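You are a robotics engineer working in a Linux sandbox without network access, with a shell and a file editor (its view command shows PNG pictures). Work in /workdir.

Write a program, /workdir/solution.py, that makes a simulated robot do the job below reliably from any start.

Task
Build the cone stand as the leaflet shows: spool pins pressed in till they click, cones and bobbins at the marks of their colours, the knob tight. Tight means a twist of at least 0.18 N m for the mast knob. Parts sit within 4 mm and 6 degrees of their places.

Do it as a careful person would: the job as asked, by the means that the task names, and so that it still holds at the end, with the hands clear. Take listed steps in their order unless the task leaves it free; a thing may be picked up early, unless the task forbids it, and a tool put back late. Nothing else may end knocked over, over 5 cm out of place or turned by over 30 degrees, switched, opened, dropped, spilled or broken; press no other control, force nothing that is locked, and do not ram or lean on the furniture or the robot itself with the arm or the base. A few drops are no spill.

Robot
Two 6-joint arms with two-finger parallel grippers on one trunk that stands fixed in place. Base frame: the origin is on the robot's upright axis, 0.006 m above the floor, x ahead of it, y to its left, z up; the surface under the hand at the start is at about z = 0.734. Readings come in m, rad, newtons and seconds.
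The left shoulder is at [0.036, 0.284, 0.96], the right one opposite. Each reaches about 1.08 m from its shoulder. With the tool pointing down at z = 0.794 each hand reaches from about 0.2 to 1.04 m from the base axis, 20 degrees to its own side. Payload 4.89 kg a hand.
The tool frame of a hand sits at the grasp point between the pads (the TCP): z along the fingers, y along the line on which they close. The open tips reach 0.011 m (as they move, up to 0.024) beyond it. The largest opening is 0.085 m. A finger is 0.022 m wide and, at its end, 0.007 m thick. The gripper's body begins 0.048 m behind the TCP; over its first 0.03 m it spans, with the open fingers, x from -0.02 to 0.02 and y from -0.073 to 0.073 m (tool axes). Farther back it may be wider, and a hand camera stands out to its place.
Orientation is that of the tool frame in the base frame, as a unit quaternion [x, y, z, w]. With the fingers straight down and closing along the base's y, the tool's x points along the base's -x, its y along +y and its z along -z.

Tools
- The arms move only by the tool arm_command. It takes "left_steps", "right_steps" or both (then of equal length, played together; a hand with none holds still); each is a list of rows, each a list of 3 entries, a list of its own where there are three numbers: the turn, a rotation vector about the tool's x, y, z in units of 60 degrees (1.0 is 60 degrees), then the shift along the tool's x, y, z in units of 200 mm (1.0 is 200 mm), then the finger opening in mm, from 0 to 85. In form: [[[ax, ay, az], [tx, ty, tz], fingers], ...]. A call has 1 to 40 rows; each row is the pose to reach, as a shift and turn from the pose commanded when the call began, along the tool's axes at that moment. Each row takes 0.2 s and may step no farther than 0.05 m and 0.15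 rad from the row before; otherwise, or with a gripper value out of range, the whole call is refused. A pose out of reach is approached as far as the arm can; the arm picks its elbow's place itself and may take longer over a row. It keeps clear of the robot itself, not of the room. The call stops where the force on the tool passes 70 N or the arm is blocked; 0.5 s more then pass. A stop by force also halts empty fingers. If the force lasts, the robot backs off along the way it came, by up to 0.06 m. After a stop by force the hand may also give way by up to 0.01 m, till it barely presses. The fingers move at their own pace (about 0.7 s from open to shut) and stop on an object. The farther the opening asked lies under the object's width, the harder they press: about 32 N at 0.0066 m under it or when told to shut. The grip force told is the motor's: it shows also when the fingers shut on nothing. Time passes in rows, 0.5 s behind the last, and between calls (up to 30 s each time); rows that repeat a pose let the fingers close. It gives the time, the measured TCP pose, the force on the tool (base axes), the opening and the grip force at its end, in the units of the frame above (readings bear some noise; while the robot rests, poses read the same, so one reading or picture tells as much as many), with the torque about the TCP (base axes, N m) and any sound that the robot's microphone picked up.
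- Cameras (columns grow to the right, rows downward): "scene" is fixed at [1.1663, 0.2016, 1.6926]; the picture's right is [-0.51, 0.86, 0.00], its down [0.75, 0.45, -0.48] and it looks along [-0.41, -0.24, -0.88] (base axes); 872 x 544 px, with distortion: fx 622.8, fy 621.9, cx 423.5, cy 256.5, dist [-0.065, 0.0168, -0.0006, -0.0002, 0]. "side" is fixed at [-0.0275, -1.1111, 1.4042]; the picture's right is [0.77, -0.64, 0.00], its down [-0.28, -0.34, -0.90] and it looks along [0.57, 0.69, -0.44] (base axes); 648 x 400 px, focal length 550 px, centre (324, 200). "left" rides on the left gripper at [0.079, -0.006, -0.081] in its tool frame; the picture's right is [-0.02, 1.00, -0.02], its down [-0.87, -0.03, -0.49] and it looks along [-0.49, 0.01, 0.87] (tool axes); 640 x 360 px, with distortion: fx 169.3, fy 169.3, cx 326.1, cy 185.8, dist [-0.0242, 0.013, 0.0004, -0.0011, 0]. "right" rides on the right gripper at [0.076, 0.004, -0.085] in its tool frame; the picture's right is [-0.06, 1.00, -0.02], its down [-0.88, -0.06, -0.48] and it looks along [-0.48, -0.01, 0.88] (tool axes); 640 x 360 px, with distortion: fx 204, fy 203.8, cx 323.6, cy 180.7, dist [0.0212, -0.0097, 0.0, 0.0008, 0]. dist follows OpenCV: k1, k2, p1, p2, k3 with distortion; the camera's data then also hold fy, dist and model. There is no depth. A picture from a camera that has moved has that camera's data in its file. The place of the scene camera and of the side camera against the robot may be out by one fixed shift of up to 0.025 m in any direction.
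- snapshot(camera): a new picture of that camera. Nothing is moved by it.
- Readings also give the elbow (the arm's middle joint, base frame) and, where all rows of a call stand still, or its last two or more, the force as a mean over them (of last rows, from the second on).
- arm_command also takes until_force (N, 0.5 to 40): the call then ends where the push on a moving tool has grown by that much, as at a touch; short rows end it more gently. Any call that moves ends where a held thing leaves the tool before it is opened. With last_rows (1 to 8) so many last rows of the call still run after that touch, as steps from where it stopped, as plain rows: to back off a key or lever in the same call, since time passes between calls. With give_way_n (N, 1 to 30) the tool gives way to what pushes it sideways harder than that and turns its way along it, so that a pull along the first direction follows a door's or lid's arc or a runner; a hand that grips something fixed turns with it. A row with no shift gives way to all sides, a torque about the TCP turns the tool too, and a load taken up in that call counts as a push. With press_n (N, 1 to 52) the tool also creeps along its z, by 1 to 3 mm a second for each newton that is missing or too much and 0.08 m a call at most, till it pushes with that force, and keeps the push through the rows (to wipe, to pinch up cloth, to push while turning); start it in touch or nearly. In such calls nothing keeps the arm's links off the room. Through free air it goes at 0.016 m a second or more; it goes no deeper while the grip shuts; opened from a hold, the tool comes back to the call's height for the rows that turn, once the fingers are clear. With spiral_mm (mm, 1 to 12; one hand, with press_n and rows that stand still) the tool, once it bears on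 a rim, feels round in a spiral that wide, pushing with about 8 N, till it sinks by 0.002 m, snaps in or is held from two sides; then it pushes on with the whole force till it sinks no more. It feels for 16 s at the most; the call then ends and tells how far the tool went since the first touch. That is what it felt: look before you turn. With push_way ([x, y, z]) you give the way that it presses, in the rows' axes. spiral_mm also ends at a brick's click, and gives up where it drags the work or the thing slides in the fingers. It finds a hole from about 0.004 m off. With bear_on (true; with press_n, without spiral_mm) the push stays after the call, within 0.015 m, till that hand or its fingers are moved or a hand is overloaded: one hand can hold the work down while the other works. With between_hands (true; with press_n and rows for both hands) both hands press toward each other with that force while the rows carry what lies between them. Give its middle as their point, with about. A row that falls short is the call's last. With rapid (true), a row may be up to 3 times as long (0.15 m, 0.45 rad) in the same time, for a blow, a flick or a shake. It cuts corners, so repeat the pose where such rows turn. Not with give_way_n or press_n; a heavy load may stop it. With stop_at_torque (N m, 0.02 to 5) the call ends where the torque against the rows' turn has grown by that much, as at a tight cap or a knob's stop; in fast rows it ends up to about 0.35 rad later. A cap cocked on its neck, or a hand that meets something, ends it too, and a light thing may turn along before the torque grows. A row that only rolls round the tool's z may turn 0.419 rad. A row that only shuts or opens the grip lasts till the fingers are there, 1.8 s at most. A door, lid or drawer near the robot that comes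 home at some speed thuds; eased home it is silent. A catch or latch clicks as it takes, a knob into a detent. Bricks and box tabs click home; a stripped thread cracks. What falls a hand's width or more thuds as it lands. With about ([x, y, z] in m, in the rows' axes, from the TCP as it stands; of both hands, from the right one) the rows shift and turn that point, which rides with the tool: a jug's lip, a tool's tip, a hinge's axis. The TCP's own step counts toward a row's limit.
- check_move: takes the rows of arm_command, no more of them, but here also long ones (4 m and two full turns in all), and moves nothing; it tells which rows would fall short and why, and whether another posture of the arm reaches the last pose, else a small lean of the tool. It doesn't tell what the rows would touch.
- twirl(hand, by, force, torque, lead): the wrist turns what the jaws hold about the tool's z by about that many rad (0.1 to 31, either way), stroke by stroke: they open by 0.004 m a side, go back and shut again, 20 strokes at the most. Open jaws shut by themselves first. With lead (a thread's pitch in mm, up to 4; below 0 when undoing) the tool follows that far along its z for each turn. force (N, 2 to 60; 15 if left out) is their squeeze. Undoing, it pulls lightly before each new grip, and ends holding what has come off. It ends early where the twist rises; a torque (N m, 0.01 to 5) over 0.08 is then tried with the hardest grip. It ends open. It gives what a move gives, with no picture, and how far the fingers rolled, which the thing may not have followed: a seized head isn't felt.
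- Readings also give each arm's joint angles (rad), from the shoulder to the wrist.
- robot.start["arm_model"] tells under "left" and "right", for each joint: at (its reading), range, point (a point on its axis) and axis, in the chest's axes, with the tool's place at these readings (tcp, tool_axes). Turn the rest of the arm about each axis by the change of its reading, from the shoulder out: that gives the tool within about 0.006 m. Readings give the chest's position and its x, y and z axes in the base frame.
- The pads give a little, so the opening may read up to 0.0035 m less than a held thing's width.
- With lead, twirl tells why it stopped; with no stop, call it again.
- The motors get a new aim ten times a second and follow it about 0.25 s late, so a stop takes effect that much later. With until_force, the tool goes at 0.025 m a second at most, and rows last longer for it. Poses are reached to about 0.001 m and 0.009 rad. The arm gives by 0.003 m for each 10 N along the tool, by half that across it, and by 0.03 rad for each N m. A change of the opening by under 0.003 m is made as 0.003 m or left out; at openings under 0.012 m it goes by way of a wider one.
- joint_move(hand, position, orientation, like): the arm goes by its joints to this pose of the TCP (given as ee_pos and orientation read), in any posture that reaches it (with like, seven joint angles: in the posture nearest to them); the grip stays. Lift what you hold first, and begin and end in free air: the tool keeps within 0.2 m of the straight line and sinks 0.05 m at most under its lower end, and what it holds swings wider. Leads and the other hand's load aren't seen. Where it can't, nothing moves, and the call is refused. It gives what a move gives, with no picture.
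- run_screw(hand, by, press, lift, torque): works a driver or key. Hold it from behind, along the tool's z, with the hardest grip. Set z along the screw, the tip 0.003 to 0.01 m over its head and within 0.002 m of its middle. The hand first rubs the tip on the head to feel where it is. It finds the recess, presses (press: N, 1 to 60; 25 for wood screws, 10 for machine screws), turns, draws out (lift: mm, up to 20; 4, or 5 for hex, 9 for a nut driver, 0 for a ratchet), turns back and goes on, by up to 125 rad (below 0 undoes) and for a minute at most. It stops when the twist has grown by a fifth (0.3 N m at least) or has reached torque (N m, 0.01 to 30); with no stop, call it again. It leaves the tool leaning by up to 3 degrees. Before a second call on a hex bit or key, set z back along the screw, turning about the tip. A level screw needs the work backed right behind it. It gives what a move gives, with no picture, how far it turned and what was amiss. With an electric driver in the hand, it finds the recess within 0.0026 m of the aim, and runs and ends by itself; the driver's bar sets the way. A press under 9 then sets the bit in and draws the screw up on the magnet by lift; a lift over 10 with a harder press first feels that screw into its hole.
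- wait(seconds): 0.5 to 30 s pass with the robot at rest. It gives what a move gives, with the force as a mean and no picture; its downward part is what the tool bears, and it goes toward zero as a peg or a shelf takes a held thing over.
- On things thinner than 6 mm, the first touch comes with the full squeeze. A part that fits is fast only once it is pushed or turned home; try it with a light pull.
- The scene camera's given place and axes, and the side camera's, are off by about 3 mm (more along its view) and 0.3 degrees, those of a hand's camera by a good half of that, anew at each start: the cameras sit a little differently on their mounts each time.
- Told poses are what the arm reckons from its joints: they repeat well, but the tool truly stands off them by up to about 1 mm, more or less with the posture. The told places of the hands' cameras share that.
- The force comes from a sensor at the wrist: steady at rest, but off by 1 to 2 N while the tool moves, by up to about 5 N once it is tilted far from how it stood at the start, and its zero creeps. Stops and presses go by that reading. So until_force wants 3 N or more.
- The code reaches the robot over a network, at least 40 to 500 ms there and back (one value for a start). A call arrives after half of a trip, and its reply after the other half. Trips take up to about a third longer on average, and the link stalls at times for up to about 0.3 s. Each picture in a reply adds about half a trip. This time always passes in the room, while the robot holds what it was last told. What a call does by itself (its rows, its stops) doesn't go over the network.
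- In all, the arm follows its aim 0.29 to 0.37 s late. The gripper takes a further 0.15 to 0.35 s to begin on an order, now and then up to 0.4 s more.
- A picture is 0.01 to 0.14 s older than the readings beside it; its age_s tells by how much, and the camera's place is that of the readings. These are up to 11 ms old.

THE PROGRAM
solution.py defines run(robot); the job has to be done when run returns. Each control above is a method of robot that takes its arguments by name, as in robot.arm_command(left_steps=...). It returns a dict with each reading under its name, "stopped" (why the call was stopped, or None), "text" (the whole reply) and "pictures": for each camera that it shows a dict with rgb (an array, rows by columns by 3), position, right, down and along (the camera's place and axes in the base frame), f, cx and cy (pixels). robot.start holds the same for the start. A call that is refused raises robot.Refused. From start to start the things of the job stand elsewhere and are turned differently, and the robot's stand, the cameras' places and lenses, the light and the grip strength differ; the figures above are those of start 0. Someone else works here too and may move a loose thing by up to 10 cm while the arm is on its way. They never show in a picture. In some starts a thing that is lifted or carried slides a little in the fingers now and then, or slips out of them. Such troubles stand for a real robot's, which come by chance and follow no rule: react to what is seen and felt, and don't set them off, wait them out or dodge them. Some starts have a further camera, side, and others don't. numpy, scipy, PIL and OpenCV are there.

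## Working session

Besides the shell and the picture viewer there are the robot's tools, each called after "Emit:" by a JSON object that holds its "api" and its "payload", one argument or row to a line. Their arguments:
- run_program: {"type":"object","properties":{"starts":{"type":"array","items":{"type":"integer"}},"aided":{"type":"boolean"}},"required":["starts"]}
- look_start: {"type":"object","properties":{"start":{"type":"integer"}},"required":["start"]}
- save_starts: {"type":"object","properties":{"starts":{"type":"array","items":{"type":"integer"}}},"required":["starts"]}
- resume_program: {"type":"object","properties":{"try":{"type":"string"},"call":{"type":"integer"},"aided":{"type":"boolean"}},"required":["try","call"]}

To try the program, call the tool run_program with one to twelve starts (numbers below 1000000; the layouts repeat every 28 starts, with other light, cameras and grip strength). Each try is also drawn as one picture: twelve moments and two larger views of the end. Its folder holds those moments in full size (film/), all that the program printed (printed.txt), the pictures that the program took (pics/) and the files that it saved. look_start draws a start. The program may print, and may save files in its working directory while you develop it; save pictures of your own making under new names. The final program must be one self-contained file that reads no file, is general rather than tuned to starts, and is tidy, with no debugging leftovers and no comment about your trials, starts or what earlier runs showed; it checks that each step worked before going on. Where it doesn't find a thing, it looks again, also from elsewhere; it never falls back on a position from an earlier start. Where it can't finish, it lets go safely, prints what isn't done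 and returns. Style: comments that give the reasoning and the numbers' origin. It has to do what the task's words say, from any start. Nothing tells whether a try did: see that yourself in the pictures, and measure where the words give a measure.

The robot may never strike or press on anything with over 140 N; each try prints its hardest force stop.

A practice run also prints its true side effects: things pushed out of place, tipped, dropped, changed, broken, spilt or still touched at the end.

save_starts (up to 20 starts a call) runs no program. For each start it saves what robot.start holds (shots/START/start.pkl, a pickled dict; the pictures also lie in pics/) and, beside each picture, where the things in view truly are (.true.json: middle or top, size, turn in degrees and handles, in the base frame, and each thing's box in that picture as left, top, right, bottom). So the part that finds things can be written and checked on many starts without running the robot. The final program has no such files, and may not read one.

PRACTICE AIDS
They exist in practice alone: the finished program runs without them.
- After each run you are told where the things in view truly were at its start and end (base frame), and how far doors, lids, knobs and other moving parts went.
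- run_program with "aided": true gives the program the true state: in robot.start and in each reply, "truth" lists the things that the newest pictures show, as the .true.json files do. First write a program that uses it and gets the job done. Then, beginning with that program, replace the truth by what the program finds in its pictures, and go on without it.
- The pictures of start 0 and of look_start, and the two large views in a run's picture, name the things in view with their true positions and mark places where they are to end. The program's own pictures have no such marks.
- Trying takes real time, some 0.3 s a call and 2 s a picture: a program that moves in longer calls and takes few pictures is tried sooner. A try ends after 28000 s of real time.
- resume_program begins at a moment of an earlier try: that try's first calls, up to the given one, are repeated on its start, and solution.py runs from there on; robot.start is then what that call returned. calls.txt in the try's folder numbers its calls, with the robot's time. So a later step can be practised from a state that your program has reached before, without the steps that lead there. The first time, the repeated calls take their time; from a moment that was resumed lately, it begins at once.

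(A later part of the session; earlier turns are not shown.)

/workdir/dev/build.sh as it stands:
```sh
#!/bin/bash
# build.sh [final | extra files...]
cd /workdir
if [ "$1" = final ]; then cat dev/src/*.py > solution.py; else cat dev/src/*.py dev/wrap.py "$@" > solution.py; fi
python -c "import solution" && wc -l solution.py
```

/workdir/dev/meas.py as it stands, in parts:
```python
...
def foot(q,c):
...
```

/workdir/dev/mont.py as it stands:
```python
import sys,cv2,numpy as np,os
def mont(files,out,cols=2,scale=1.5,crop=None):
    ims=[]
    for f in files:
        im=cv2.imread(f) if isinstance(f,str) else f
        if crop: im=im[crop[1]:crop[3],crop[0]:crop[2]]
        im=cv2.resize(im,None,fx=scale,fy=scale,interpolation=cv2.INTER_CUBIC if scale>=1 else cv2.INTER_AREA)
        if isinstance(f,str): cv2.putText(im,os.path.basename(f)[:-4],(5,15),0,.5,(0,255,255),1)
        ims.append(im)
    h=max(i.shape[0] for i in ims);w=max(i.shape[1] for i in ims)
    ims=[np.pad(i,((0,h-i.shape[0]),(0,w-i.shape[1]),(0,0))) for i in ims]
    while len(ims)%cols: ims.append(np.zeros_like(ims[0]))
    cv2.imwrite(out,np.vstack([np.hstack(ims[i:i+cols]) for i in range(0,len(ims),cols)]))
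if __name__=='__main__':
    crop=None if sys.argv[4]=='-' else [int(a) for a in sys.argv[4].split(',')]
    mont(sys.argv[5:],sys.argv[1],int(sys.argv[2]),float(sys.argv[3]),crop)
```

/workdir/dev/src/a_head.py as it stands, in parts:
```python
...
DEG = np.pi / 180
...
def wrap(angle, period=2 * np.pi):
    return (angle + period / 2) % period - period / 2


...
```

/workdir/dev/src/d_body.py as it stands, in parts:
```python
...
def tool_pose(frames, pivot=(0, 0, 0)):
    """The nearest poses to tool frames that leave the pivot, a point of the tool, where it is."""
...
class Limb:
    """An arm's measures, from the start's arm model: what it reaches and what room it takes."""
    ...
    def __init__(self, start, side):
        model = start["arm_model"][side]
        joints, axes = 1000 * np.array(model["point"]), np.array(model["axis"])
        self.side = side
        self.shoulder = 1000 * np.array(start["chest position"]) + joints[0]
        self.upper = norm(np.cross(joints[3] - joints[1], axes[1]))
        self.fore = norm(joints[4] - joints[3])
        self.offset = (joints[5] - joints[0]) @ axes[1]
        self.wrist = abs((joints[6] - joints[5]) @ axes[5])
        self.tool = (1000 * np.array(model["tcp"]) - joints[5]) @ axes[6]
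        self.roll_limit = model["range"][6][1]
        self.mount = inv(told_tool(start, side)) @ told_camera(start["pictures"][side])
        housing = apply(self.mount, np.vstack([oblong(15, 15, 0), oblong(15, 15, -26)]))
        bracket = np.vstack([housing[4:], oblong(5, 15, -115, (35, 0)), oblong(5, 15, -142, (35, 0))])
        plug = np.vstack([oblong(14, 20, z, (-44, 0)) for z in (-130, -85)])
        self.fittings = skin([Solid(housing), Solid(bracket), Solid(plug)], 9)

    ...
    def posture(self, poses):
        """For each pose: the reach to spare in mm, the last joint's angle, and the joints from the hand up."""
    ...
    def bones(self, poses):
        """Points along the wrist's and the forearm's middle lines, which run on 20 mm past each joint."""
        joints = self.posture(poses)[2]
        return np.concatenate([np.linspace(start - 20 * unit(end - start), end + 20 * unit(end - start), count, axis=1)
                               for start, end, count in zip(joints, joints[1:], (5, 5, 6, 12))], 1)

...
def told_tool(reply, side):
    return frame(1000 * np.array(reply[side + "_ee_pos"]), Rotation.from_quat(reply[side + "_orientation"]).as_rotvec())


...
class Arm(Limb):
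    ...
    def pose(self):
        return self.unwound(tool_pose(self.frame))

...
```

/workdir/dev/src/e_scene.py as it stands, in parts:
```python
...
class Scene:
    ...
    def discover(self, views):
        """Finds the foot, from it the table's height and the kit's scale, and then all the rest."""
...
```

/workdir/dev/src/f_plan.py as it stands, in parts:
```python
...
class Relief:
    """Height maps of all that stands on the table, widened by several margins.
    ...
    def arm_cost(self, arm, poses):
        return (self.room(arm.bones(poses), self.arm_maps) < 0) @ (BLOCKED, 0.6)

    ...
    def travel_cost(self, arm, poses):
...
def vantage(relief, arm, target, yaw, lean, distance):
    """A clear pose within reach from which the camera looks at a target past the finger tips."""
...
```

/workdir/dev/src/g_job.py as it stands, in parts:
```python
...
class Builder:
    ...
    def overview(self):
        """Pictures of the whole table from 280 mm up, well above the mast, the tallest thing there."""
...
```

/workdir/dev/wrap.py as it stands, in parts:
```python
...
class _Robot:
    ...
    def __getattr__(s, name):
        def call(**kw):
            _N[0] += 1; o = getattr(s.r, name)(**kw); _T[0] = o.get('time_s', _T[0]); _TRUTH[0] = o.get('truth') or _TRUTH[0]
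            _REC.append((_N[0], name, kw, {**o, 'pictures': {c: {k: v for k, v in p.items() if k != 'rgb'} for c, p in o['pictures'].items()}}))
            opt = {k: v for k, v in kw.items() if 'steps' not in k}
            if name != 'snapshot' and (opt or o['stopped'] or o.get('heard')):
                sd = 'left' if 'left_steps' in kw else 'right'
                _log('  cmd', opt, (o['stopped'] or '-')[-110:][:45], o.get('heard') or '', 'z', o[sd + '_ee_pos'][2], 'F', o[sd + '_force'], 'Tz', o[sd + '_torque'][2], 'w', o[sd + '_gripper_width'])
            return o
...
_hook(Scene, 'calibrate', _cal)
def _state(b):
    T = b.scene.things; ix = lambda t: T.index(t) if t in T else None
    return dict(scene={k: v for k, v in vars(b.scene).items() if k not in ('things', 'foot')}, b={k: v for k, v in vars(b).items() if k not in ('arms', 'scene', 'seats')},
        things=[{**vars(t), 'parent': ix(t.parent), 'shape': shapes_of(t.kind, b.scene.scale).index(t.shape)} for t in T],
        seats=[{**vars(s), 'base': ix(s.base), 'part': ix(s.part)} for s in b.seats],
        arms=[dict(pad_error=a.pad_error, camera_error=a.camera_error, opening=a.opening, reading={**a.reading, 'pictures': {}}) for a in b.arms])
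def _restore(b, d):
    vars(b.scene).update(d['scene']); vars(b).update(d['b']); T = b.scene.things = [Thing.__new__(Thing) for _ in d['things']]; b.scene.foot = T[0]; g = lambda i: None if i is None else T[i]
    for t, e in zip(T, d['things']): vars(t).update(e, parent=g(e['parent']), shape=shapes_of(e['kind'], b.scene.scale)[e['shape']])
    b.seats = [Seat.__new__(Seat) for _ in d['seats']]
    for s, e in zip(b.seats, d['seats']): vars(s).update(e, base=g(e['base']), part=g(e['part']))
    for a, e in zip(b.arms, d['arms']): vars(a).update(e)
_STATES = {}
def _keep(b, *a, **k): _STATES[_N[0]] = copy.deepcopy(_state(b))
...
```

```bash
cd /workdir && cat >> dev/lib.py <<'EOF'
import os,re
class Done(BaseException): pass
class Replay:
    """Plays back a recorded try."""
    class Refused(Exception): pass
    def __init__(s,d):
        s.d=d=glob.glob(f'/workdir/runs/{d}')[0];R=pickle.load(open(d+'/rec.pkl','rb'));s.start=R['start'];s.rec=R['rec'];s.states=R['states'];s.i=0
        files=[f for f in sorted(glob.glob(d+'/pics/*.png'),key=lambda f:int(os.path.basename(f).split('_')[0])) if not os.path.basename(f).startswith('000')]
        s.files=dict(zip([r[0] for r in s.rec if r[1]=='snapshot'],files))
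    def reply(s,i):
        n,name,kw,o=s.rec[i]
        if name=='snapshot':
            o={**o,'pictures':{c:{**p,'rgb':cv2.imread(s.files[n])[:,:,::-1].copy()} for c,p in o['pictures'].items()}}
        return o
    def __getattr__(s,name):
        def call(**kw):
            if s.i>=len(s.rec): raise Done()
            if name=='snapshot':
                while s.i<len(s.rec) and s.rec[s.i][1]!=name: s.i+=1
                if s.i>=len(s.rec): raise Done()
            elif s.rec[s.i][1]=='snapshot':
                j=s.i
                while s.rec[j][1]=='snapshot': j-=1
                return s.reply(j)
            s.i+=1;return s.reply(s.i-1)
        return call
_w=open('/workdir/dev/wrap.py').read();exec(_w[_w.index('def _state'):_w.index('_STATES = {}')])
EOF
cat > /tmp/r1.py <<'EOF'
exec(open('/workdir/dev/lib.py').read())
r=Replay('007_start33');B=Builder(r)
V=B.overview();B.scene.discover(V);pickle.dump(_state(B),open('/tmp/s33.pkl','wb'))
EOF
python /tmp/r1.py; cat > /tmp/r2.py <<'EOF'
exec(open('/workdir/dev/lib.py').read())
r=Replay('007_start33');B=Builder(r);_restore(B,pickle.load(open('/tmp/s33.pkl','rb')))
arm=B.arms[0];S=B.scene;rel=Relief(S);target=S.foot.middle;bearing = np.arctan2(*(target - arm.shoulder)[1::-1])
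for yaw,lean in ((130, -25), (70, 0), (0, 15), (-70, -20), (-130, 0)):
    g=vantage(rel, arm, target, bearing + yaw * DEG, lean * DEG, 230);print(g,rel.travel_cost(arm,g[None]),rel.arm_cost(arm,g[None]),arm.posture(g[None])[:2])
print(arm.pose,rel.travel_cost(arm,arm.pose[None]),arm.bones(arm.pose[None]))
EOF
python /tmp/r2.py
```

```text
[771.48  81.77 885.32   1.76  -0.44] [100.6] [100.6] (array([7.]), array([-2.19]))
[819.05   8.24 904.26   0.71   0.  ] [100.6] [100.6] (array([7.]), array([-1.05]))
[748.22  31.9  903.11  -0.51   0.26] [100.6] [100.6] (array([7.]), array([0.15]))
[812.   -67.52 891.09  -1.73  -0.35] [100.6] [100.6] (array([7.]), array([1.39]))
[808.74 -10.22 904.26  -2.78   0.  ] [100.6] [100.6] (array([7.]), array([2.41]))
[ 420.4  419.7 1038.4   -0.     0. ] [100.6] [[[ 421.1   419.7   686.31]
  [ 421.04  419.7   718.81]
  [ 420.97  419.7   751.31]
  [ 420.91  419.7   783.81]
  [ 420.84  419.7   816.31]
  [ 439.46  427.11  796.35]
  [ 406.95  414.15  796.28]
  [ 374.44  401.18  796.22]
  [ 341.93  388.22  796.15]
  [ 309.42  375.26  796.09]
  [ 335.41  364.09  796.13]
  [ 322.52  396.42  796.13]
  [ 309.63  428.75  796.13]
  [ 296.74  461.08  796.13]
  [ 283.85  493.41  796.13]
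  [ 270.96  525.74  796.13]
  [ 271.81  504.55  777.41]
  [ 284.69  509.68  814.16]
  [ 297.56  514.81  850.9 ]
  [ 310.44  519.95  887.64]
  [ 323.31  525.08  924.38]
  [ 336.19  530.21  961.13]
  [ 349.07  535.35  997.87]
  [ 361.94  540.48 1034.61]
  [ 374.82  545.61 1071.36]
  [ 387.69  550.75 1108.1 ]
  [ 400.57  555.88 1144.84]
  [ 413.45  561.02 1181.58]]]
```

```bash
cd /workdir && cat dev/kin.py dev/feas.py; cat > /tmp/r3.py <<'EOF'
exec(open('/workdir/dev/lib.py').read())
r=Replay('007_start33')
for sd in ('left','right'):
    m=r.start['arm_model'][sd]
    for k in m: print(k,np.array(m[k]).round(4).tolist())
    L=Limb(r.start,sd);print(L.shoulder,L.upper,L.fore,L.offset,L.wrist,L.tool,L.roll_limit)
EOF
python /tmp/r3.py
```

```text
def reach(side, p, R):
    sg = 1 if side == 'right' else -1
    z = R.apply([0, 0, 1.]); W = p - .242 * z - [.06, -.42 * sg, .96]
    psi = np.arctan2(W[1], W[0]) - sg * np.arcsin(.134 / np.hypot(*W[:2]))
    a = np.array([-np.sin(psi), np.cos(psi), 0]); e = np.cross(z, a); e /= np.linalg.norm(e)
    return np.linalg.norm(W - .1 * e - sg * .134 * a)
import sys; sys.path.insert(0,'dev')
from base import *; from m2 import truth
exec(open('dev/kin.py').read())
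def minlean(side,p,yaws):
    for l in range(0,75,5):
        for y in yaws:
            if reach(side,np.array(p),down(y,np.radians(l)))<.805: return l
    return 99
Y=np.radians(np.arange(-90,91,15))
for s in range(28):
    T=truth(s);g=lambda n:[t for t in T if n in t['name']]
    f=g('foot')[0];k=f['size'][0]/310;z0=f['foot_top_z'][0];fy=np.radians(f['yaw'])
    F=lambda x,y,z:np.r_[f['centre'][:2],z0]+Rot.from_euler('z',fy).apply([x,y,z])*k
    both=lambda p,Y=Y:'%2d/%2d'%(minlean('right',p,Y),minlean('left',p,Y))
    m=g('mast')[0];my=np.radians(m['yaw']);b=g('bar')[0];by=np.radians(b['yaw'])
    ob=lambda side:min(minlean(side,F(d,53.5,235),[fy,fy+np.pi]) for d in(-70,70))
    print('%2d'%s,'cones',[both(F(78*i,-2.5,180)) for i in(-1.5,1.5)],'knob',both(F(0,53.5,235)),'bar',both(F(0,53.5,235),[fy,fy+np.pi]),'off',ob('right'),ob('left'),'mast',minlean('right',np.r_[m['centre'][:2],z0+.21],[my+1.57,my-1.57]),minlean('right',F(0,53.5,230),[fy+1.57,fy-1.57]),
      'barpick',both(np.r_[b['centre'][:2],z0+.1],[by,by+np.pi]),'hold',max(min(minlean(h,np.r_[t['centre'][:2],z0+.1],Y) for h in('left','right')) for t in g('holder')),'cone',max(min(minlean(h,np.r_[t['centre'][:2],z0+.2],Y) for h in('left','right')) for t in g('thread cone')))
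at [-0.1534, -0.1349, 0.0, 1.8277, 1.6926, 1.5708, -0.1538]
range [[-2.9671, 2.9671], [-1.6581, 1.9548], [0.0, 0.0], [0.0349, 2.8623], [-1.1519, 4.7648], [-2.9671, 2.9671], [-3.0543, 3.0543]]
point [[0.06, 0.42, 0.0], [0.0811, 0.2836, 0.0], [0.0811, 0.2836, 0.0], [0.0046, 0.4043, 0.4211], [0.3891, 0.4638, 0.3735], [0.4085, 0.3383, 0.3735], [0.5073, 0.3536, 0.2734]]
axis [[0.0, 0.0, -1.0], [-0.1529, 0.9882, 0.0], [0.0, 0.0, 0.0], [-0.1529, 0.9882, 0.0], [0.1529, -0.9882, 0.0], [0.9882, 0.1529, -0.0002], [0.0001, 0.0001, 1.0]]Traceback (most recent call last):
  File "/tmp/r3.py", line 5, in <module>
    for k in m: print(k,np.array(m[k]).round(4).tolist())
                        ~~~~~~~~~~~~~~~~~~~~^^^
numpy._core._exceptions._UFuncOutputCastingError: Cannot cast ufunc 'multiply' output from dtype('float64') to dtype('bool') with casting rule 'same_kind'
```

```bash
cd /workdir && python - <<'EOF'
p='dev/src/d_body.py';s=open(p).read()
s=s.replace('self.tool = (1000 * np.array(model["tcp"]) - joints[5]) @ axes[6]','self.tool = abs((1000 * np.array(model["tcp"]) - joints[5]) @ axes[6])')
open(p,'w').write(s)
EOF
cat > /tmp/r3.py <<'EOF'
exec(open('/workdir/dev/lib.py').read())
r=Replay('007_start33')
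for sd in ('left','right'):
    L=Limb(r.start,sd);print(L.shoulder,L.upper,L.fore,L.offset,L.wrist,L.tool,L.roll_limit)
    for n,name,kw,o in r.rec:
        if name=='arm_command' and sd+'_steps' in kw:
            p=tool_pose(told_tool(o,sd));sp,ro,J=L.posture(p[None]);print(p,sp,ro,o[sd+'_joint angles'][6],J[-1][0]-1e3*np.array(o[sd+'_elbow']))
EOF
python /tmp/r3.py; python /tmp/r2.py | head -6
```

```text
[ 60.  420.1 960.1] 424.9421681708105 391.97737179587295 -134.02159 99.99354999999996 242.08859 3.05433
[ 569.3  400.2 1020.3   -0.    -0. ] [321.58] [0.23] -0.229 [-1.65  6.34 -0.52]
[ 720.1  400.  1020.    -0.    -0. ] [191.86] [0.18] -0.175 [-1.02  6.61 -0.5 ]
[ 860.5  400.2 1019.9   -0.    -0. ] [63.74] [0.14] -0.145 [-1.08  6.63 -0.03]
[ 859.6   109.6  1020.2    -0.      0.01] [12.38] [-0.21] 0.213 [ 1.78  7.38 -1.31]
[ 720.4   110.3  1020.8    -0.      0.01] [131.05] [-0.25] 0.255 [1.39 6.67 0.01]
[ 570.1   109.8  1020.8     0.     -0.01] [246.47] [-0.32] 0.321 [1.75 6.72 0.63]
[ 420.4  419.7 1038.4   -0.     0. ] [420.3] [0.38] -0.384 [-2.4   7.31 -0.3 ]
[  60.  -419.9  960.1] 424.99134154100693 391.95248436513316 134.03478000000004 99.98439999999998 242.04507 3.05433
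[ 419.7 -419.2 1040.    -0.     0. ] [419.51] [-0.38] -0.38 [-2.53 -5.6   0.23]
[ 570.4 -540.7 1019.5   -0.    -0. ] [309.89] [-0.49] -0.49 [-3.05 -6.42 -0.16]
[ 720.2 -539.7 1020.    -0.    -0. ] [182.43] [-0.38] -0.38 [-2.29 -7.09  0.34]
[ 859.7 -540.2 1020.5   -0.     0. ] [56.67] [-0.32] -0.316 [-2.48 -6.73 -0.4 ]
[ 860.3 -199.6 1020.2   -0.     0. ] [36.86] [0.11] 0.106 [ 0.64 -7.09 -0.38]
[ 719.5 -199.9 1019.4   -0.     0. ] [161.89] [0.13] 0.129 [ 0.58 -6.63  0.52]
[ 570.  -200.5 1020.    -0.     0. ] [284.8] [0.16] 0.164 [ 0.8  -6.44  0.25]
[ 420.  -419.6 1040.5   -0.     0. ] [418.46] [-0.38] -0.38 [-1.7  -6.85  0.52]
[816.85  60.2  885.32   1.76  -0.44] [0.] [0.] (array([132.91]), array([-1.96]))
[839.97  -3.11 904.26   0.71   0.  ] [0.] [0.] (array([17.7]), array([-1.06]))
[807.14  -1.34 903.11  -0.51   0.26] [0.] [0.] (array([113.36]), array([0.16]))
[785.36 -50.25 891.09  -1.73  -0.35] [0.] [0.] (array([7.]), array([1.2]))
[814.21 -13.37 904.26  -2.78   0.  ] [0.] [0.] (array([34.89]), array([2.41]))
[ 420.4  419.7 1038.4   -0.     0. ] [0.] [[[ 420.14  419.7  1170.49]
```

```bash
cd /workdir && dev/build.sh
```

```text
1691 solution.py
```

Emit:
{"api": "run_program", "payload": {
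  "starts": [33,28],
  "aided": true
}}

```text
start 33: the program ran to its end; ended at 867 s after 461 calls; force stops 0; side effects: none; picture: runs/008_start33/film.png
truly, at the start (base frame, m): cone stand foot middle [0.831, -0.01, 0.764], turned -108.0 degrees; cone holder middle [0.683, -0.166, 0.759], turned -79.0 degrees; thread cone middle [0.77, 0.2, 0.791], turned 150.0 degrees; cone holder middle [0.991, -0.264, 0.759], turned -22.0 degrees; thread cone middle [0.898, 0.273, 0.791], turned -81.0 degrees; cone holder middle [0.979, -0.095, 0.759], turned -114.0 degrees; thread cone middle [0.672, 0.259, 0.791], turned -79.0 degrees; cone holder middle [0.712, -0.304, 0.759], turned 128.0 degrees; thread cone middle [0.827, 0.281, 0.791], turned -72.0 degrees; wound bobbin middle [0.703, 0.002, 0.748], turned 53.0 degrees; wound bobbin middle [0.701, 0.046, 0.748], turned 16.0 degrees; guide mast middle [0.794, -0.376, 0.839], turned 38.0 degrees; thread guide bar middle [0.905, 0.436, 0.75], turned -16.0 degrees; spool pin middle [0.92, -0.277, 0.783], turned 153.0 degrees; spool pin middle [0.89, -0.301, 0.783], turned -121.0 degrees; spool pin middle [0.86, -0.324, 0.783], turned -128.0 degrees
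truly, at the end (base frame, m): cone stand foot middle [0.831, -0.01, 0.764], turned -108.0 degrees; cone holder middle [0.84, 0.026, 0.788], turned -26.0 degrees; thread cone middle [0.864, 0.097, 0.823], turned -168.0 degrees; cone holder middle [0.794, -0.116, 0.788], turned -25.0 degrees; thread cone middle [0.84, 0.026, 0.823], turned -98.0 degrees; cone holder middle [0.817, -0.045, 0.788], turned -86.0 degrees; thread cone middle [0.817, -0.045, 0.823], turned 24.0 degrees; cone holder middle [0.864, 0.097, 0.788], turned -40.0 degrees; thread cone middle [0.795, -0.117, 0.823], turned 14.0 degrees; wound bobbin middle [0.806, 0.078, 0.762], turned 51.0 degrees; wound bobbin middle [0.758, -0.065, 0.762], turned 44.0 degrees; guide mast middle [0.881, -0.026, 0.847], turned -108.0 degrees; thread guide bar middle [0.881, -0.026, 0.921], turned 72.0 degrees; spool pin middle [0.794, -0.116, 0.792], turned 157.0 degrees; spool pin middle [0.865, 0.098, 0.792], turned -178.0 degrees; spool pin middle [0.817, -0.045, 0.792], turned -110.0 degrees
Setback: the holder is not where it was

start 28: the program ran to its end; ended at 1155 s after 560 calls; force stops 0; side effects: none; picture: runs/008_start28/film.png
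truly, at the start (base frame, m): cone stand foot middle [0.803, -0.164, 0.756], turned -95.0 degrees; cone holder middle [0.779, -0.457, 0.751], turned -19.0 degrees; thread cone middle [0.668, 0.127, 0.783], turned -106.0 degrees; cone holder middle [0.637, -0.622, 0.751], turned 174.0 degrees; thread cone middle [0.927, 0.086, 0.783], turned -22.0 degrees; cone holder middle [0.674, -0.481, 0.751], turned -158.0 degrees; thread cone middle [0.77, 0.043, 0.783], turned 77.0 degrees; cone holder middle [0.588, -0.565, 0.751], turned 91.0 degrees; thread cone middle [0.799, 0.113, 0.783], turned 127.0 degrees; wound bobbin middle [0.638, 0.015, 0.74], turned 163.0 degrees; wound bobbin middle [0.603, -0.369, 0.74], turned 0.0 degrees; guide mast middle [0.855, -0.598, 0.832], turned 98.0 degrees; thread guide bar middle [0.763, 0.262, 0.753], turned 14.0 degrees; spool pin middle [0.86, -0.443, 0.776], turned 105.0 degrees; spool pin middle [0.863, -0.482, 0.776], turned 72.0 degrees; spool pin middle [0.866, -0.521, 0.776], turned 53.0 degrees
truly, at the end (base frame, m): cone stand foot middle [0.803, -0.164, 0.756], turned -95.0 degrees; cone holder middle [0.804, -0.125, 0.781], turned 40.0 degrees; thread cone middle [0.809, -0.05, 0.816], turned -125.0 degrees; cone holder middle [0.798, -0.202, 0.781], turned -116.0 degrees; thread cone middle [0.804, -0.125, 0.816], turned -57.0 degrees; cone holder middle [0.81, -0.05, 0.781], turned -101.0 degrees; thread cone middle [0.798, -0.202, 0.816], turned 73.0 degrees; cone holder middle [0.792, -0.278, 0.781], turned 162.0 degrees; thread cone middle [0.792, -0.278, 0.816], turned 153.0 degrees; wound bobbin middle [0.756, -0.083, 0.754], turned 146.0 degrees; wound bobbin middle [0.745, -0.235, 0.754], turned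 26.0 degrees; guide mast middle [0.856, -0.168, 0.84], turned 85.0 degrees; thread guide bar middle [0.856, -0.168, 0.915], turned 85.0 degrees; spool pin middle [0.81, -0.05, 0.784], turned 21.0 degrees; spool pin middle [0.792, -0.277, 0.784], turned 152.0 degrees; spool pin middle [0.798, -0.201, 0.784], turned 133.0 degrees
Setback: the pin stops 26 mm short of its seat
Setback: the pin stops 17 mm short of its seat
Setback: the fingers shut to 0 mm on the red cone, not to 45
```

```bash
cd /workdir; grep -v '  cmd \|refresh' runs/008_start28/log.txt | cut -c1-260 | head -150
```

```text
[0 0s] /workdir/runs/008_start28 2 True
[26 43s] things leaflet [ 997. -160.  730.]; rack [ 867. -527.  730.]; mast [ 0.4 -2.3 -4.8] tilt 0; pin [  3.9 -40.4  -4.5] tilt 0; pin [ 0.9 -1.5 -4.5] tilt 0; pin [ 0.9 -1.6 -4.5] tilt 0; pin [ 0.9 -1.8 -4.5] tilt 0; red cone [ 2.1  0.2 -4.2] tilt 0; yellow
[51 136s] CAL table 733.6 scale 0.9739 (array([ 0.81,  0.31, -4.42]), array([ 1.84, -1.19, -2.09]), array([0.49, 0.32, 1.25])) (array([0.94, 0.74, 0.19]), array([-2.33,  0.61, -1.02]), array([0.39, 0.39, 0.99]))
[51 136s] things foot [ 0.6  0.5 -1. ] tilt 0; leaflet [ 996. -160.  734.]; rack [ 867. -526.  734.]; mast [ 0.5  0.1 -1.4] tilt 0; pin [  3.7 -38.9  -1. ] tilt 0; pin [ 0.7 -0.1 -1. ] tilt 0; pin [ 0.6 -0.3 -1. ] tilt 0; pin [ 0.5 -0.4 -1. ] tilt 0; red cone 
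[51 136s] MOVE right purple bobbin cost 0.0 yaw -15 lean 0 grip [ 0.  0. 26.] -> foot [ 745. -235.  747.] cpu 85
[57 156s]   settle n 4 [-0.54 -0.06  0.86]
[60 162s]   picked w 20.5 of 20.1 merit 1.01 ERR [  0.3   0.1 -38.6] tilt 0
[62 166s]   grip [ 0.05 -0.05  0.04  0.  ] s0.62 sh0.61 [ 0.09 -0.05  0.08  0.01] s0.62 sh0.61 ERR [ 0.1  0.2 -0.3] tilt 1
[66 173s]   settle n 4 [-0.28  0.26 -0.28]
[67 176s]   THREAD bobbin calls 1 gap 3.3
[70 180s]   confirm purple bobbin m0.74 sh0.62 [-0.01 -0.15  0.1 ] t0.1 ERR [-0.2  0.3 -1. ] tilt 0
[70 180s] MOVE right pink bobbin cost 0.0 yaw 30 lean 0 grip [ 0.  0. 26.] -> foot [757. -83. 747.] cpu 86
[76 193s]   settle n 4 [0.01 0.62 0.41]
[79 199s]   picked w 20.5 of 20.1 merit 1.02 ERR [  1.1  -0.4 -38.5] tilt 0
[81 203s]   grip [0.1  0.14 0.07 0.  ] s0.56 sh0.61 [ 2.23  0.11 -2.42  0.04] s0.66 sh0.61 ERR [-1.6 -0.5  1.4] tilt 1
[85 210s]   settle n 4 [-0.46  0.2  -0.36]
[122 264s]   THREAD bobbin calls 37 gap 2.4
[125 267s]   confirm pink bobbin m0.82 sh0.59 [-0.11 -0.24  0.09] t0.2 ERR [ 0.4  0.4 -1. ] tilt 0
[125 267s] MOVE right pin cost 0.1 yaw 95 lean -6 grip [ 1.  0. 69.] -> foot [811. -50. 747.] cpu 89
[131 282s]   settle n 4 [-0.57 -0.1  -0.26]
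[134 290s]   picked w 7.7 of 7.6 merit 0.72 ERR [-3.1 38.9 -1. ] tilt 0
[136 296s]   grip [0.04 0.01 0.03 0.  ] s0.36 sh0.33 [-0.34  0.03  0.15 -0.02] s0.35 sh0.30 ERR [0.1 0.1 0. ] tilt 0
[138 301s]   THREAD pin calls 1 gap 4.8
[142 307s]   confirm pin m0.53 sh0.84 [ 0.17 -0.1   2.09] t0.2 m0.53 sh0.81 [ 0.05 -0.02  0.02] t0.8 ERR [ 0.7  0.4 -0.3] tilt 0
[142 307s] MOVE right pin cost 0.2 yaw -85 lean 6 grip [-1.  0. 69.] -> foot [ 792. -277.  747.] cpu 92
[148 321s]   settle n 4 [ 0.58 -0.25 -0.26]
[151 329s]   picked w 7.7 of 7.6 merit 0.61 ERR [-2.6 38.5 -0.9] tilt 0
[153 334s]   grip [-0.07 -0.19 -0.07  0.  ] s0.62 sh0.47 [-2.07 -0.12 -7.71 -0.05] s0.62 sh0.33 ERR [ 0.9  0.  -0.1] tilt 0
[157 341s]   settle n 4 [ 0.03 -0.17  0.17]
[158 344s]   THREAD pin calls 1 gap 5.2
[162 350s]   confirm pin m0.63 sh0.82 [0.11 0.02 1.87] t0.2 m0.61 sh0.80 [0.04 0.01 0.02] t0.9 ERR [ 0.3 -0.2 -0.2] tilt 0
[162 350s] MOVE right pin cost 0.3 yaw -71 lean 12 grip [-3.  0. 70.] -> foot [ 798. -201.  747.] cpu 94
[168 363s]   settle n 4 [-0.38 -0.24  0.16]
[171 372s]   picked w 7.7 of 7.6 merit 0.55 ERR [  0.5  -0.3 -67.9] tilt 0
[173 377s]   grip [-0.08 -0.12 -0.08  0.  ] s0.47 sh0.52 [-1.08 -0.13  0.54  0.04] s0.53 sh0.51 ERR [ 0.3  0.1 -0.1] tilt 0
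[176 383s]   THREAD pin calls 1 gap 4.1
[180 390s]   confirm pin m0.59 sh0.82 [ 0.08 -0.1   1.46] t0.2 m0.59 sh0.80 [ 0.04 -0.02  0.03] t0.9 ERR [ 0.6  0.8 -0.2] tilt 0
[180 390s] MOVE right pin cost 1.1 yaw -85 lean 24 grip [-6.  0. 70.] -> foot [ 804. -125.  747.] cpu 96
[187 409s]   picked w 7.7 of 7.6 merit 0.71 ERR [  77.8 -283.9   -8.9] tilt 0
[189 414s]   grip [ 0.    0.07  0.01 -0.  ] s0.40 sh0.59 [ -4.42   0.03 -10.18  -0.12] s0.63 sh0.41 ERR [ -3.2 -74.9  54.7] tilt 0
[193 421s]   settle n 4 [ 0.36 -0.06  2.16]
[243 491s] SETBACK the pin stops 26 mm short of its seat
[245 493s]   grip [ 0.02  0.06  0.02 -0.  ] s0.50 sh0.41 [ 2.13  0.13  7.04 -0.07] s0.61 sh0.49 ERR [ -5.1 -75.5  36.2] tilt 0
[297 567s] SETBACK the pin stops 17 mm short of its seat
[299 569s]   grip [-0.03 -0.04 -0.04  0.  ] s0.60 sh0.50 [ 1.58 -0.17 -1.92  0.05] s0.66 sh0.52 ERR [ -5.9 -74.6  43.3] tilt 0
[303 575s]   settle n 4 [ 0.36  0.19 -0.45]
[316 595s]   THREAD pin calls 13 gap -0.5
[321 603s]   confirm pin m0.15 sh0.78 [-0.07  0.26 -1.35] t0.3 m0.15 sh0.80 [-0.04  0.02 -0.04] t1.1 ERR [ 6.1 75.5 -0.3] tilt 0
[321 603s] MOVE right holder cost 0.0 yaw -31 lean 0 grip [ 0.  0. 36.] -> pin [ 792. -277.  763.] cpu 101
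[328 621s]   settle n 4 [0.26 0.4  0.14]
[331 628s]   picked w 31.9 of 31.8 merit 0.86 ERR [ -0.1   0.5 -54.3] tilt 0
[333 633s]   grip [-0.06  0.09 -0.06  0.  ] s0.54 sh0.69 [-0.45  0.13  0.46  0.04] s0.61 sh0.70 ERR [-0.3  0.1 -0.7] tilt 0
[337 640s]   settle n 4 [-0.31  0.72 -0.08]
[338 646s]   THREAD holder calls 1 gap 0.3
[341 650s]   confirm holder m0.82 sh0.92 [-0.18 -0.68  0.88] t0.1 ERR [-0.2  0.7 -1.1] tilt 0
[341 650s] MOVE right holder cost 0.0 yaw -30 lean 0 grip [ 0.  0. 36.] -> pin [ 798. -202.  763.] cpu 104
[348 669s]   picked w 31.9 of 31.8 merit 0.87 ERR [  0.1   0.3 -55.3] tilt 0
[350 675s]   grip [ 0.01 -0.07  0.03  0.  ] s0.49 sh0.69 [0.14 0.02 0.31 0.05] s0.54 sh0.70 ERR [ 0.4  0.4 -0.5] tilt 0
[354 681s]   settle n 4 [-0.32  0.86  0.33]
[355 687s]   THREAD holder calls 1 gap 0.2
[358 691s]   confirm holder m0.84 sh0.91 [-0.08 -0.63  1.38] t0.1 ERR [-0.8 -0.2 -1.2] tilt 0
[358 691s] MOVE right holder cost 0.0 yaw -15 lean 0 grip [ 0.  0. 36.] -> pin [ 804. -125.  763.] cpu 107
[364 707s]   picked w 31.2 of 31.8 merit 0.86 ERR [  0.5  -0.3 -55.4] tilt 0
[366 712s]   grip [-0.06  0.05 -0.04 -0.  ] s0.15 sh0.64 [-0.06  0.14  5.72  0.04] s0.57 sh0.69 ERR [-0.1 -0.5 -0.5] tilt 0
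[370 719s]   settle n 4 [ 0.05  0.19 -0.32]
[371 725s]   THREAD holder calls 1 gap 0.7
[374 729s]   confirm holder m0.80 sh0.88 [-0.31 -0.08  1.4 ] t0.2 ERR [-0.9 -0.5 -1.2] tilt 0
[374 729s] MOVE right holder cost 0.0 yaw -16 lean 0 grip [ 0.  0. 36.] -> pin [811. -50. 763.] cpu 108
[380 742s]   settle n 4 [ 0.5  -0.21  0.75]
[383 749s]   picked w 29.9 of 31.8 merit 0.90 ERR [  0.2  -0.  -50.3] tilt 0
[385 755s]   grip [-0.02 -0.08  0.01 -0.  ] s0.14 sh0.66 [ 0.34 -0.01  4.26  0.05] s0.60 sh0.69 ERR [-0.3 -0.2 -0.3] tilt 1
[387 763s]   THREAD holder calls 1 gap 1.0
[390 767s]   confirm holder m0.85 sh0.91 [-0.08 -0.31  1.15] t0.3 ERR [-0.4  0.4 -1.3] tilt 0
[390 767s] MOVE right red cone cost 0.0 yaw 30 lean 0 grip [ 0.  0. 82.] -> pin [811. -50. 767.] cpu 113
[397 783s]   settle n 4 [-0.26 -0.4   0.65]
[401 795s] SETBACK the fingers shut to 0 mm on the red cone, not to 45
[407 807s] things red cone [ 1.1  0.1 -0.7] tilt 0; cpu 115
[407 807s] MOVE right red cone cost 0.0 yaw 30 lean 0 grip [ 0.  0. 82.] -> pin [811. -50. 767.] cpu 118
[413 822s]   settle n 4 [-0.13  0.34  0.26]
[416 831s]   picked w 45.5 of 44.8 merit 0.98 ERR [  1.2   1.  -75.8] tilt 0
[418 835s]   grip [ 0.26  0.    0.24 -0.  ] s0.71 sh0.94 [ 0.47  0.01  0.14 -0.01] s0.71 sh0.94 ERR [ 1.1  0.3 -1.1] tilt 0
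[422 842s]   settle n 4 [ 0.79  0.86 -0.23]
[423 848s]   THREAD cone calls 1 gap -0.2
[426 852s]   confirm red cone m1.01 sh1.00 [ 0.56 -0.19 -1.28] t0.2 ERR [ 1.4  0.6 -0.7] tilt 0
[426 852s] MOVE left yellow cone cost 0.6 yaw -15 lean 12 grip [-2.  0. 84.] -> pin [ 804. -125.  767.] cpu 120
[434 873s]   settle n 4 [-0.09  0.74 -0.3 ]
[437 883s]   picked w 44.9 of 44.8 merit 0.95 ERR [  1.    1.  -75.7] tilt 0
[439 887s]   grip [-0.08 -0.11 -0.15  0.  ] s0.61 sh0.93 [ 0.05 -0.12 -0.36  0.  ] s0.61 sh0.93 ERR [ 0.9 -0.2 -0.8] tilt 0
[443 894s]   settle n 4 [-0.85 -0.08 -0.64]
[444 900s]   THREAD cone calls 1 gap 0.0
[447 904s]   confirm yellow cone m0.91 sh1.00 [ 0.1  -0.14  0.56] t0.3 ERR [ 0.6 -0.1 -0.7] tilt 0
[447 904s] MOVE right green cone cost 0.1 yaw 60 lean 0 grip [ 0.  0. 82.] -> pin [ 799. -201.  767.] cpu 122
[455 925s]   settle n 3 [ 0.02  0.24 -0.8 ]
[458 935s]   picked w 46.0 of 44.8 merit 0.98 ERR [-28.3 -69.3  -0.9] tilt 0
[460 939s]   grip [-0.07 -0.2  -0.1  -0.  ] s0.66 sh0.96 [ 0.04 -0.2  -0.3  -0.01] s0.66 sh0.96 ERR [ 0.1  0.7 -0.4] tilt 0
[464 946s]   settle n 4 [0.1 0.5 0.2]
[465 952s]   THREAD cone calls 1 gap 0.1
[468 955s]   confirm green cone m0.93 sh1.00 [ 0.49 -0.05 -0.34] t0.4 ERR [ 0.2  0.9 -0.6] tilt 0
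[468 955s] MOVE right blue cone cost 0.3 yaw 30 lean 6 grip [-1.  0. 83.] -> pin [ 792. -277.  767.] cpu 124
[474 967s]   settle n 4 [-0.5  -0.23  0.32]
[477 977s]   picked w 45.5 of 44.8 merit 0.98 ERR [  1.7   0.3 -74.9] tilt 0
[479 982s]   grip [-0.09  0.04 -0.02 -0.  ] s0.66 sh0.94 [-0.24  0.04  0.08 -0.  ] s0.66 sh0.94 ERR [ 0.1  0.9 -1. ] tilt 0
[483 989s]   settle n 4 [-0.39 -0.38  0.24]
[484 995s]   THREAD cone calls 1 gap -0.1
[487 998s]   confirm blue cone m0.94 sh1.00 [0.5  0.36 0.02] t0.4 ERR [-0.2  0.2 -0.6] tilt 0
[487 998s] MOVE right mast cost 0.0 yaw 8 lean -0 grip [  0.   0. 146.] -> foot [ 855. -169.  747.] cpu 126
[493 1011s]   settle n 4 [ 0.86 -0.28  0.29]
[496 1023s]   picked w 17.6 of 17.5 merit 0.69 ERR [  -0.5   -0.1 -111.4] tilt 0
[498 1028s]   grip [ 0.03  0.09  0.04 -0.  ] s0.55 sh0.71 [ 0.47  0.07 -1.6  -0.  ] s0.55 sh0.69 ERR [ 0.1  0.8 -1.3] tilt 0
[502 1035s]   settle n 4 [-0.61  0.44  0.19]
[503 1039s]   THREAD mast calls 1 gap -0.2
[506 1043s]   confirm mast m0.55 sh0.89 [-0.07 -0.03 -0.57] t0.2 m0.54 sh0.90 [-0.01 -0.   -0.  ] t0.3 ERR [ 0.3  0.1 -0.3] tilt 0
[506 1043s] MOVE right bar cost 1.2 yaw 194 lean -24 grip [ 6.  0. 28.] -> mast [ 855. -168.  908.] cpu 127
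[513 1061s]   settle n 4 [ 0.35 -0.78  0.03]
[516 1067s]   picked w 19.1 of 19.0 merit 0.87 ERR [ -0.1  -0.3 -38.4] tilt 0
[520 1080s]   grip [ 0.05  0.05 -0.06  0.  ] s0.65 sh0.61 [ 0.    0.07 -0.1   0.01] s0.65 sh0.61 ERR [0.3 0.3 0.1] tilt 0
[524 1086s]   settle n 4 [-0.09 -0.87  0.64]
[534 1103s]   THREAD bar calls 10 gap 1.1
[537 1107s]   confirm bar m0.85 sh0.79 [-1.81  0.84  1.02] t0.6 ERR [ 2.3 -0.4 -1.3] tilt 0
[537 1107s] MOVE right knob cost 0.0 yaw 14 lean 0 grip [ 0.  0. 26.] -> mast [ 857. -168.  920.] cpu 128
[545 1124s]   settle n 4 [-0.55 -0.26  0.1 ]
[548 1130s]   picked w 27.3 of 25.5 merit 0.93 
[550 1134s]   grip [ 0.09  0.09  0.1  -0.  ] s0.58 sh0.82 [-0.58  0.05  0.01  0.11] s0.64 sh0.80 
[554 1141s]   settle n 4 [-0.39  0.41  0.3 ]
[555 1143s]   THREAD knob calls 1 gap 5.7
[558 1147s]   confirm knob m0.97 sh1.00 [-0.37  0.56 -0.08] t0.2 
[560 1154s] END cpu 129 real 1264 rss 383
```

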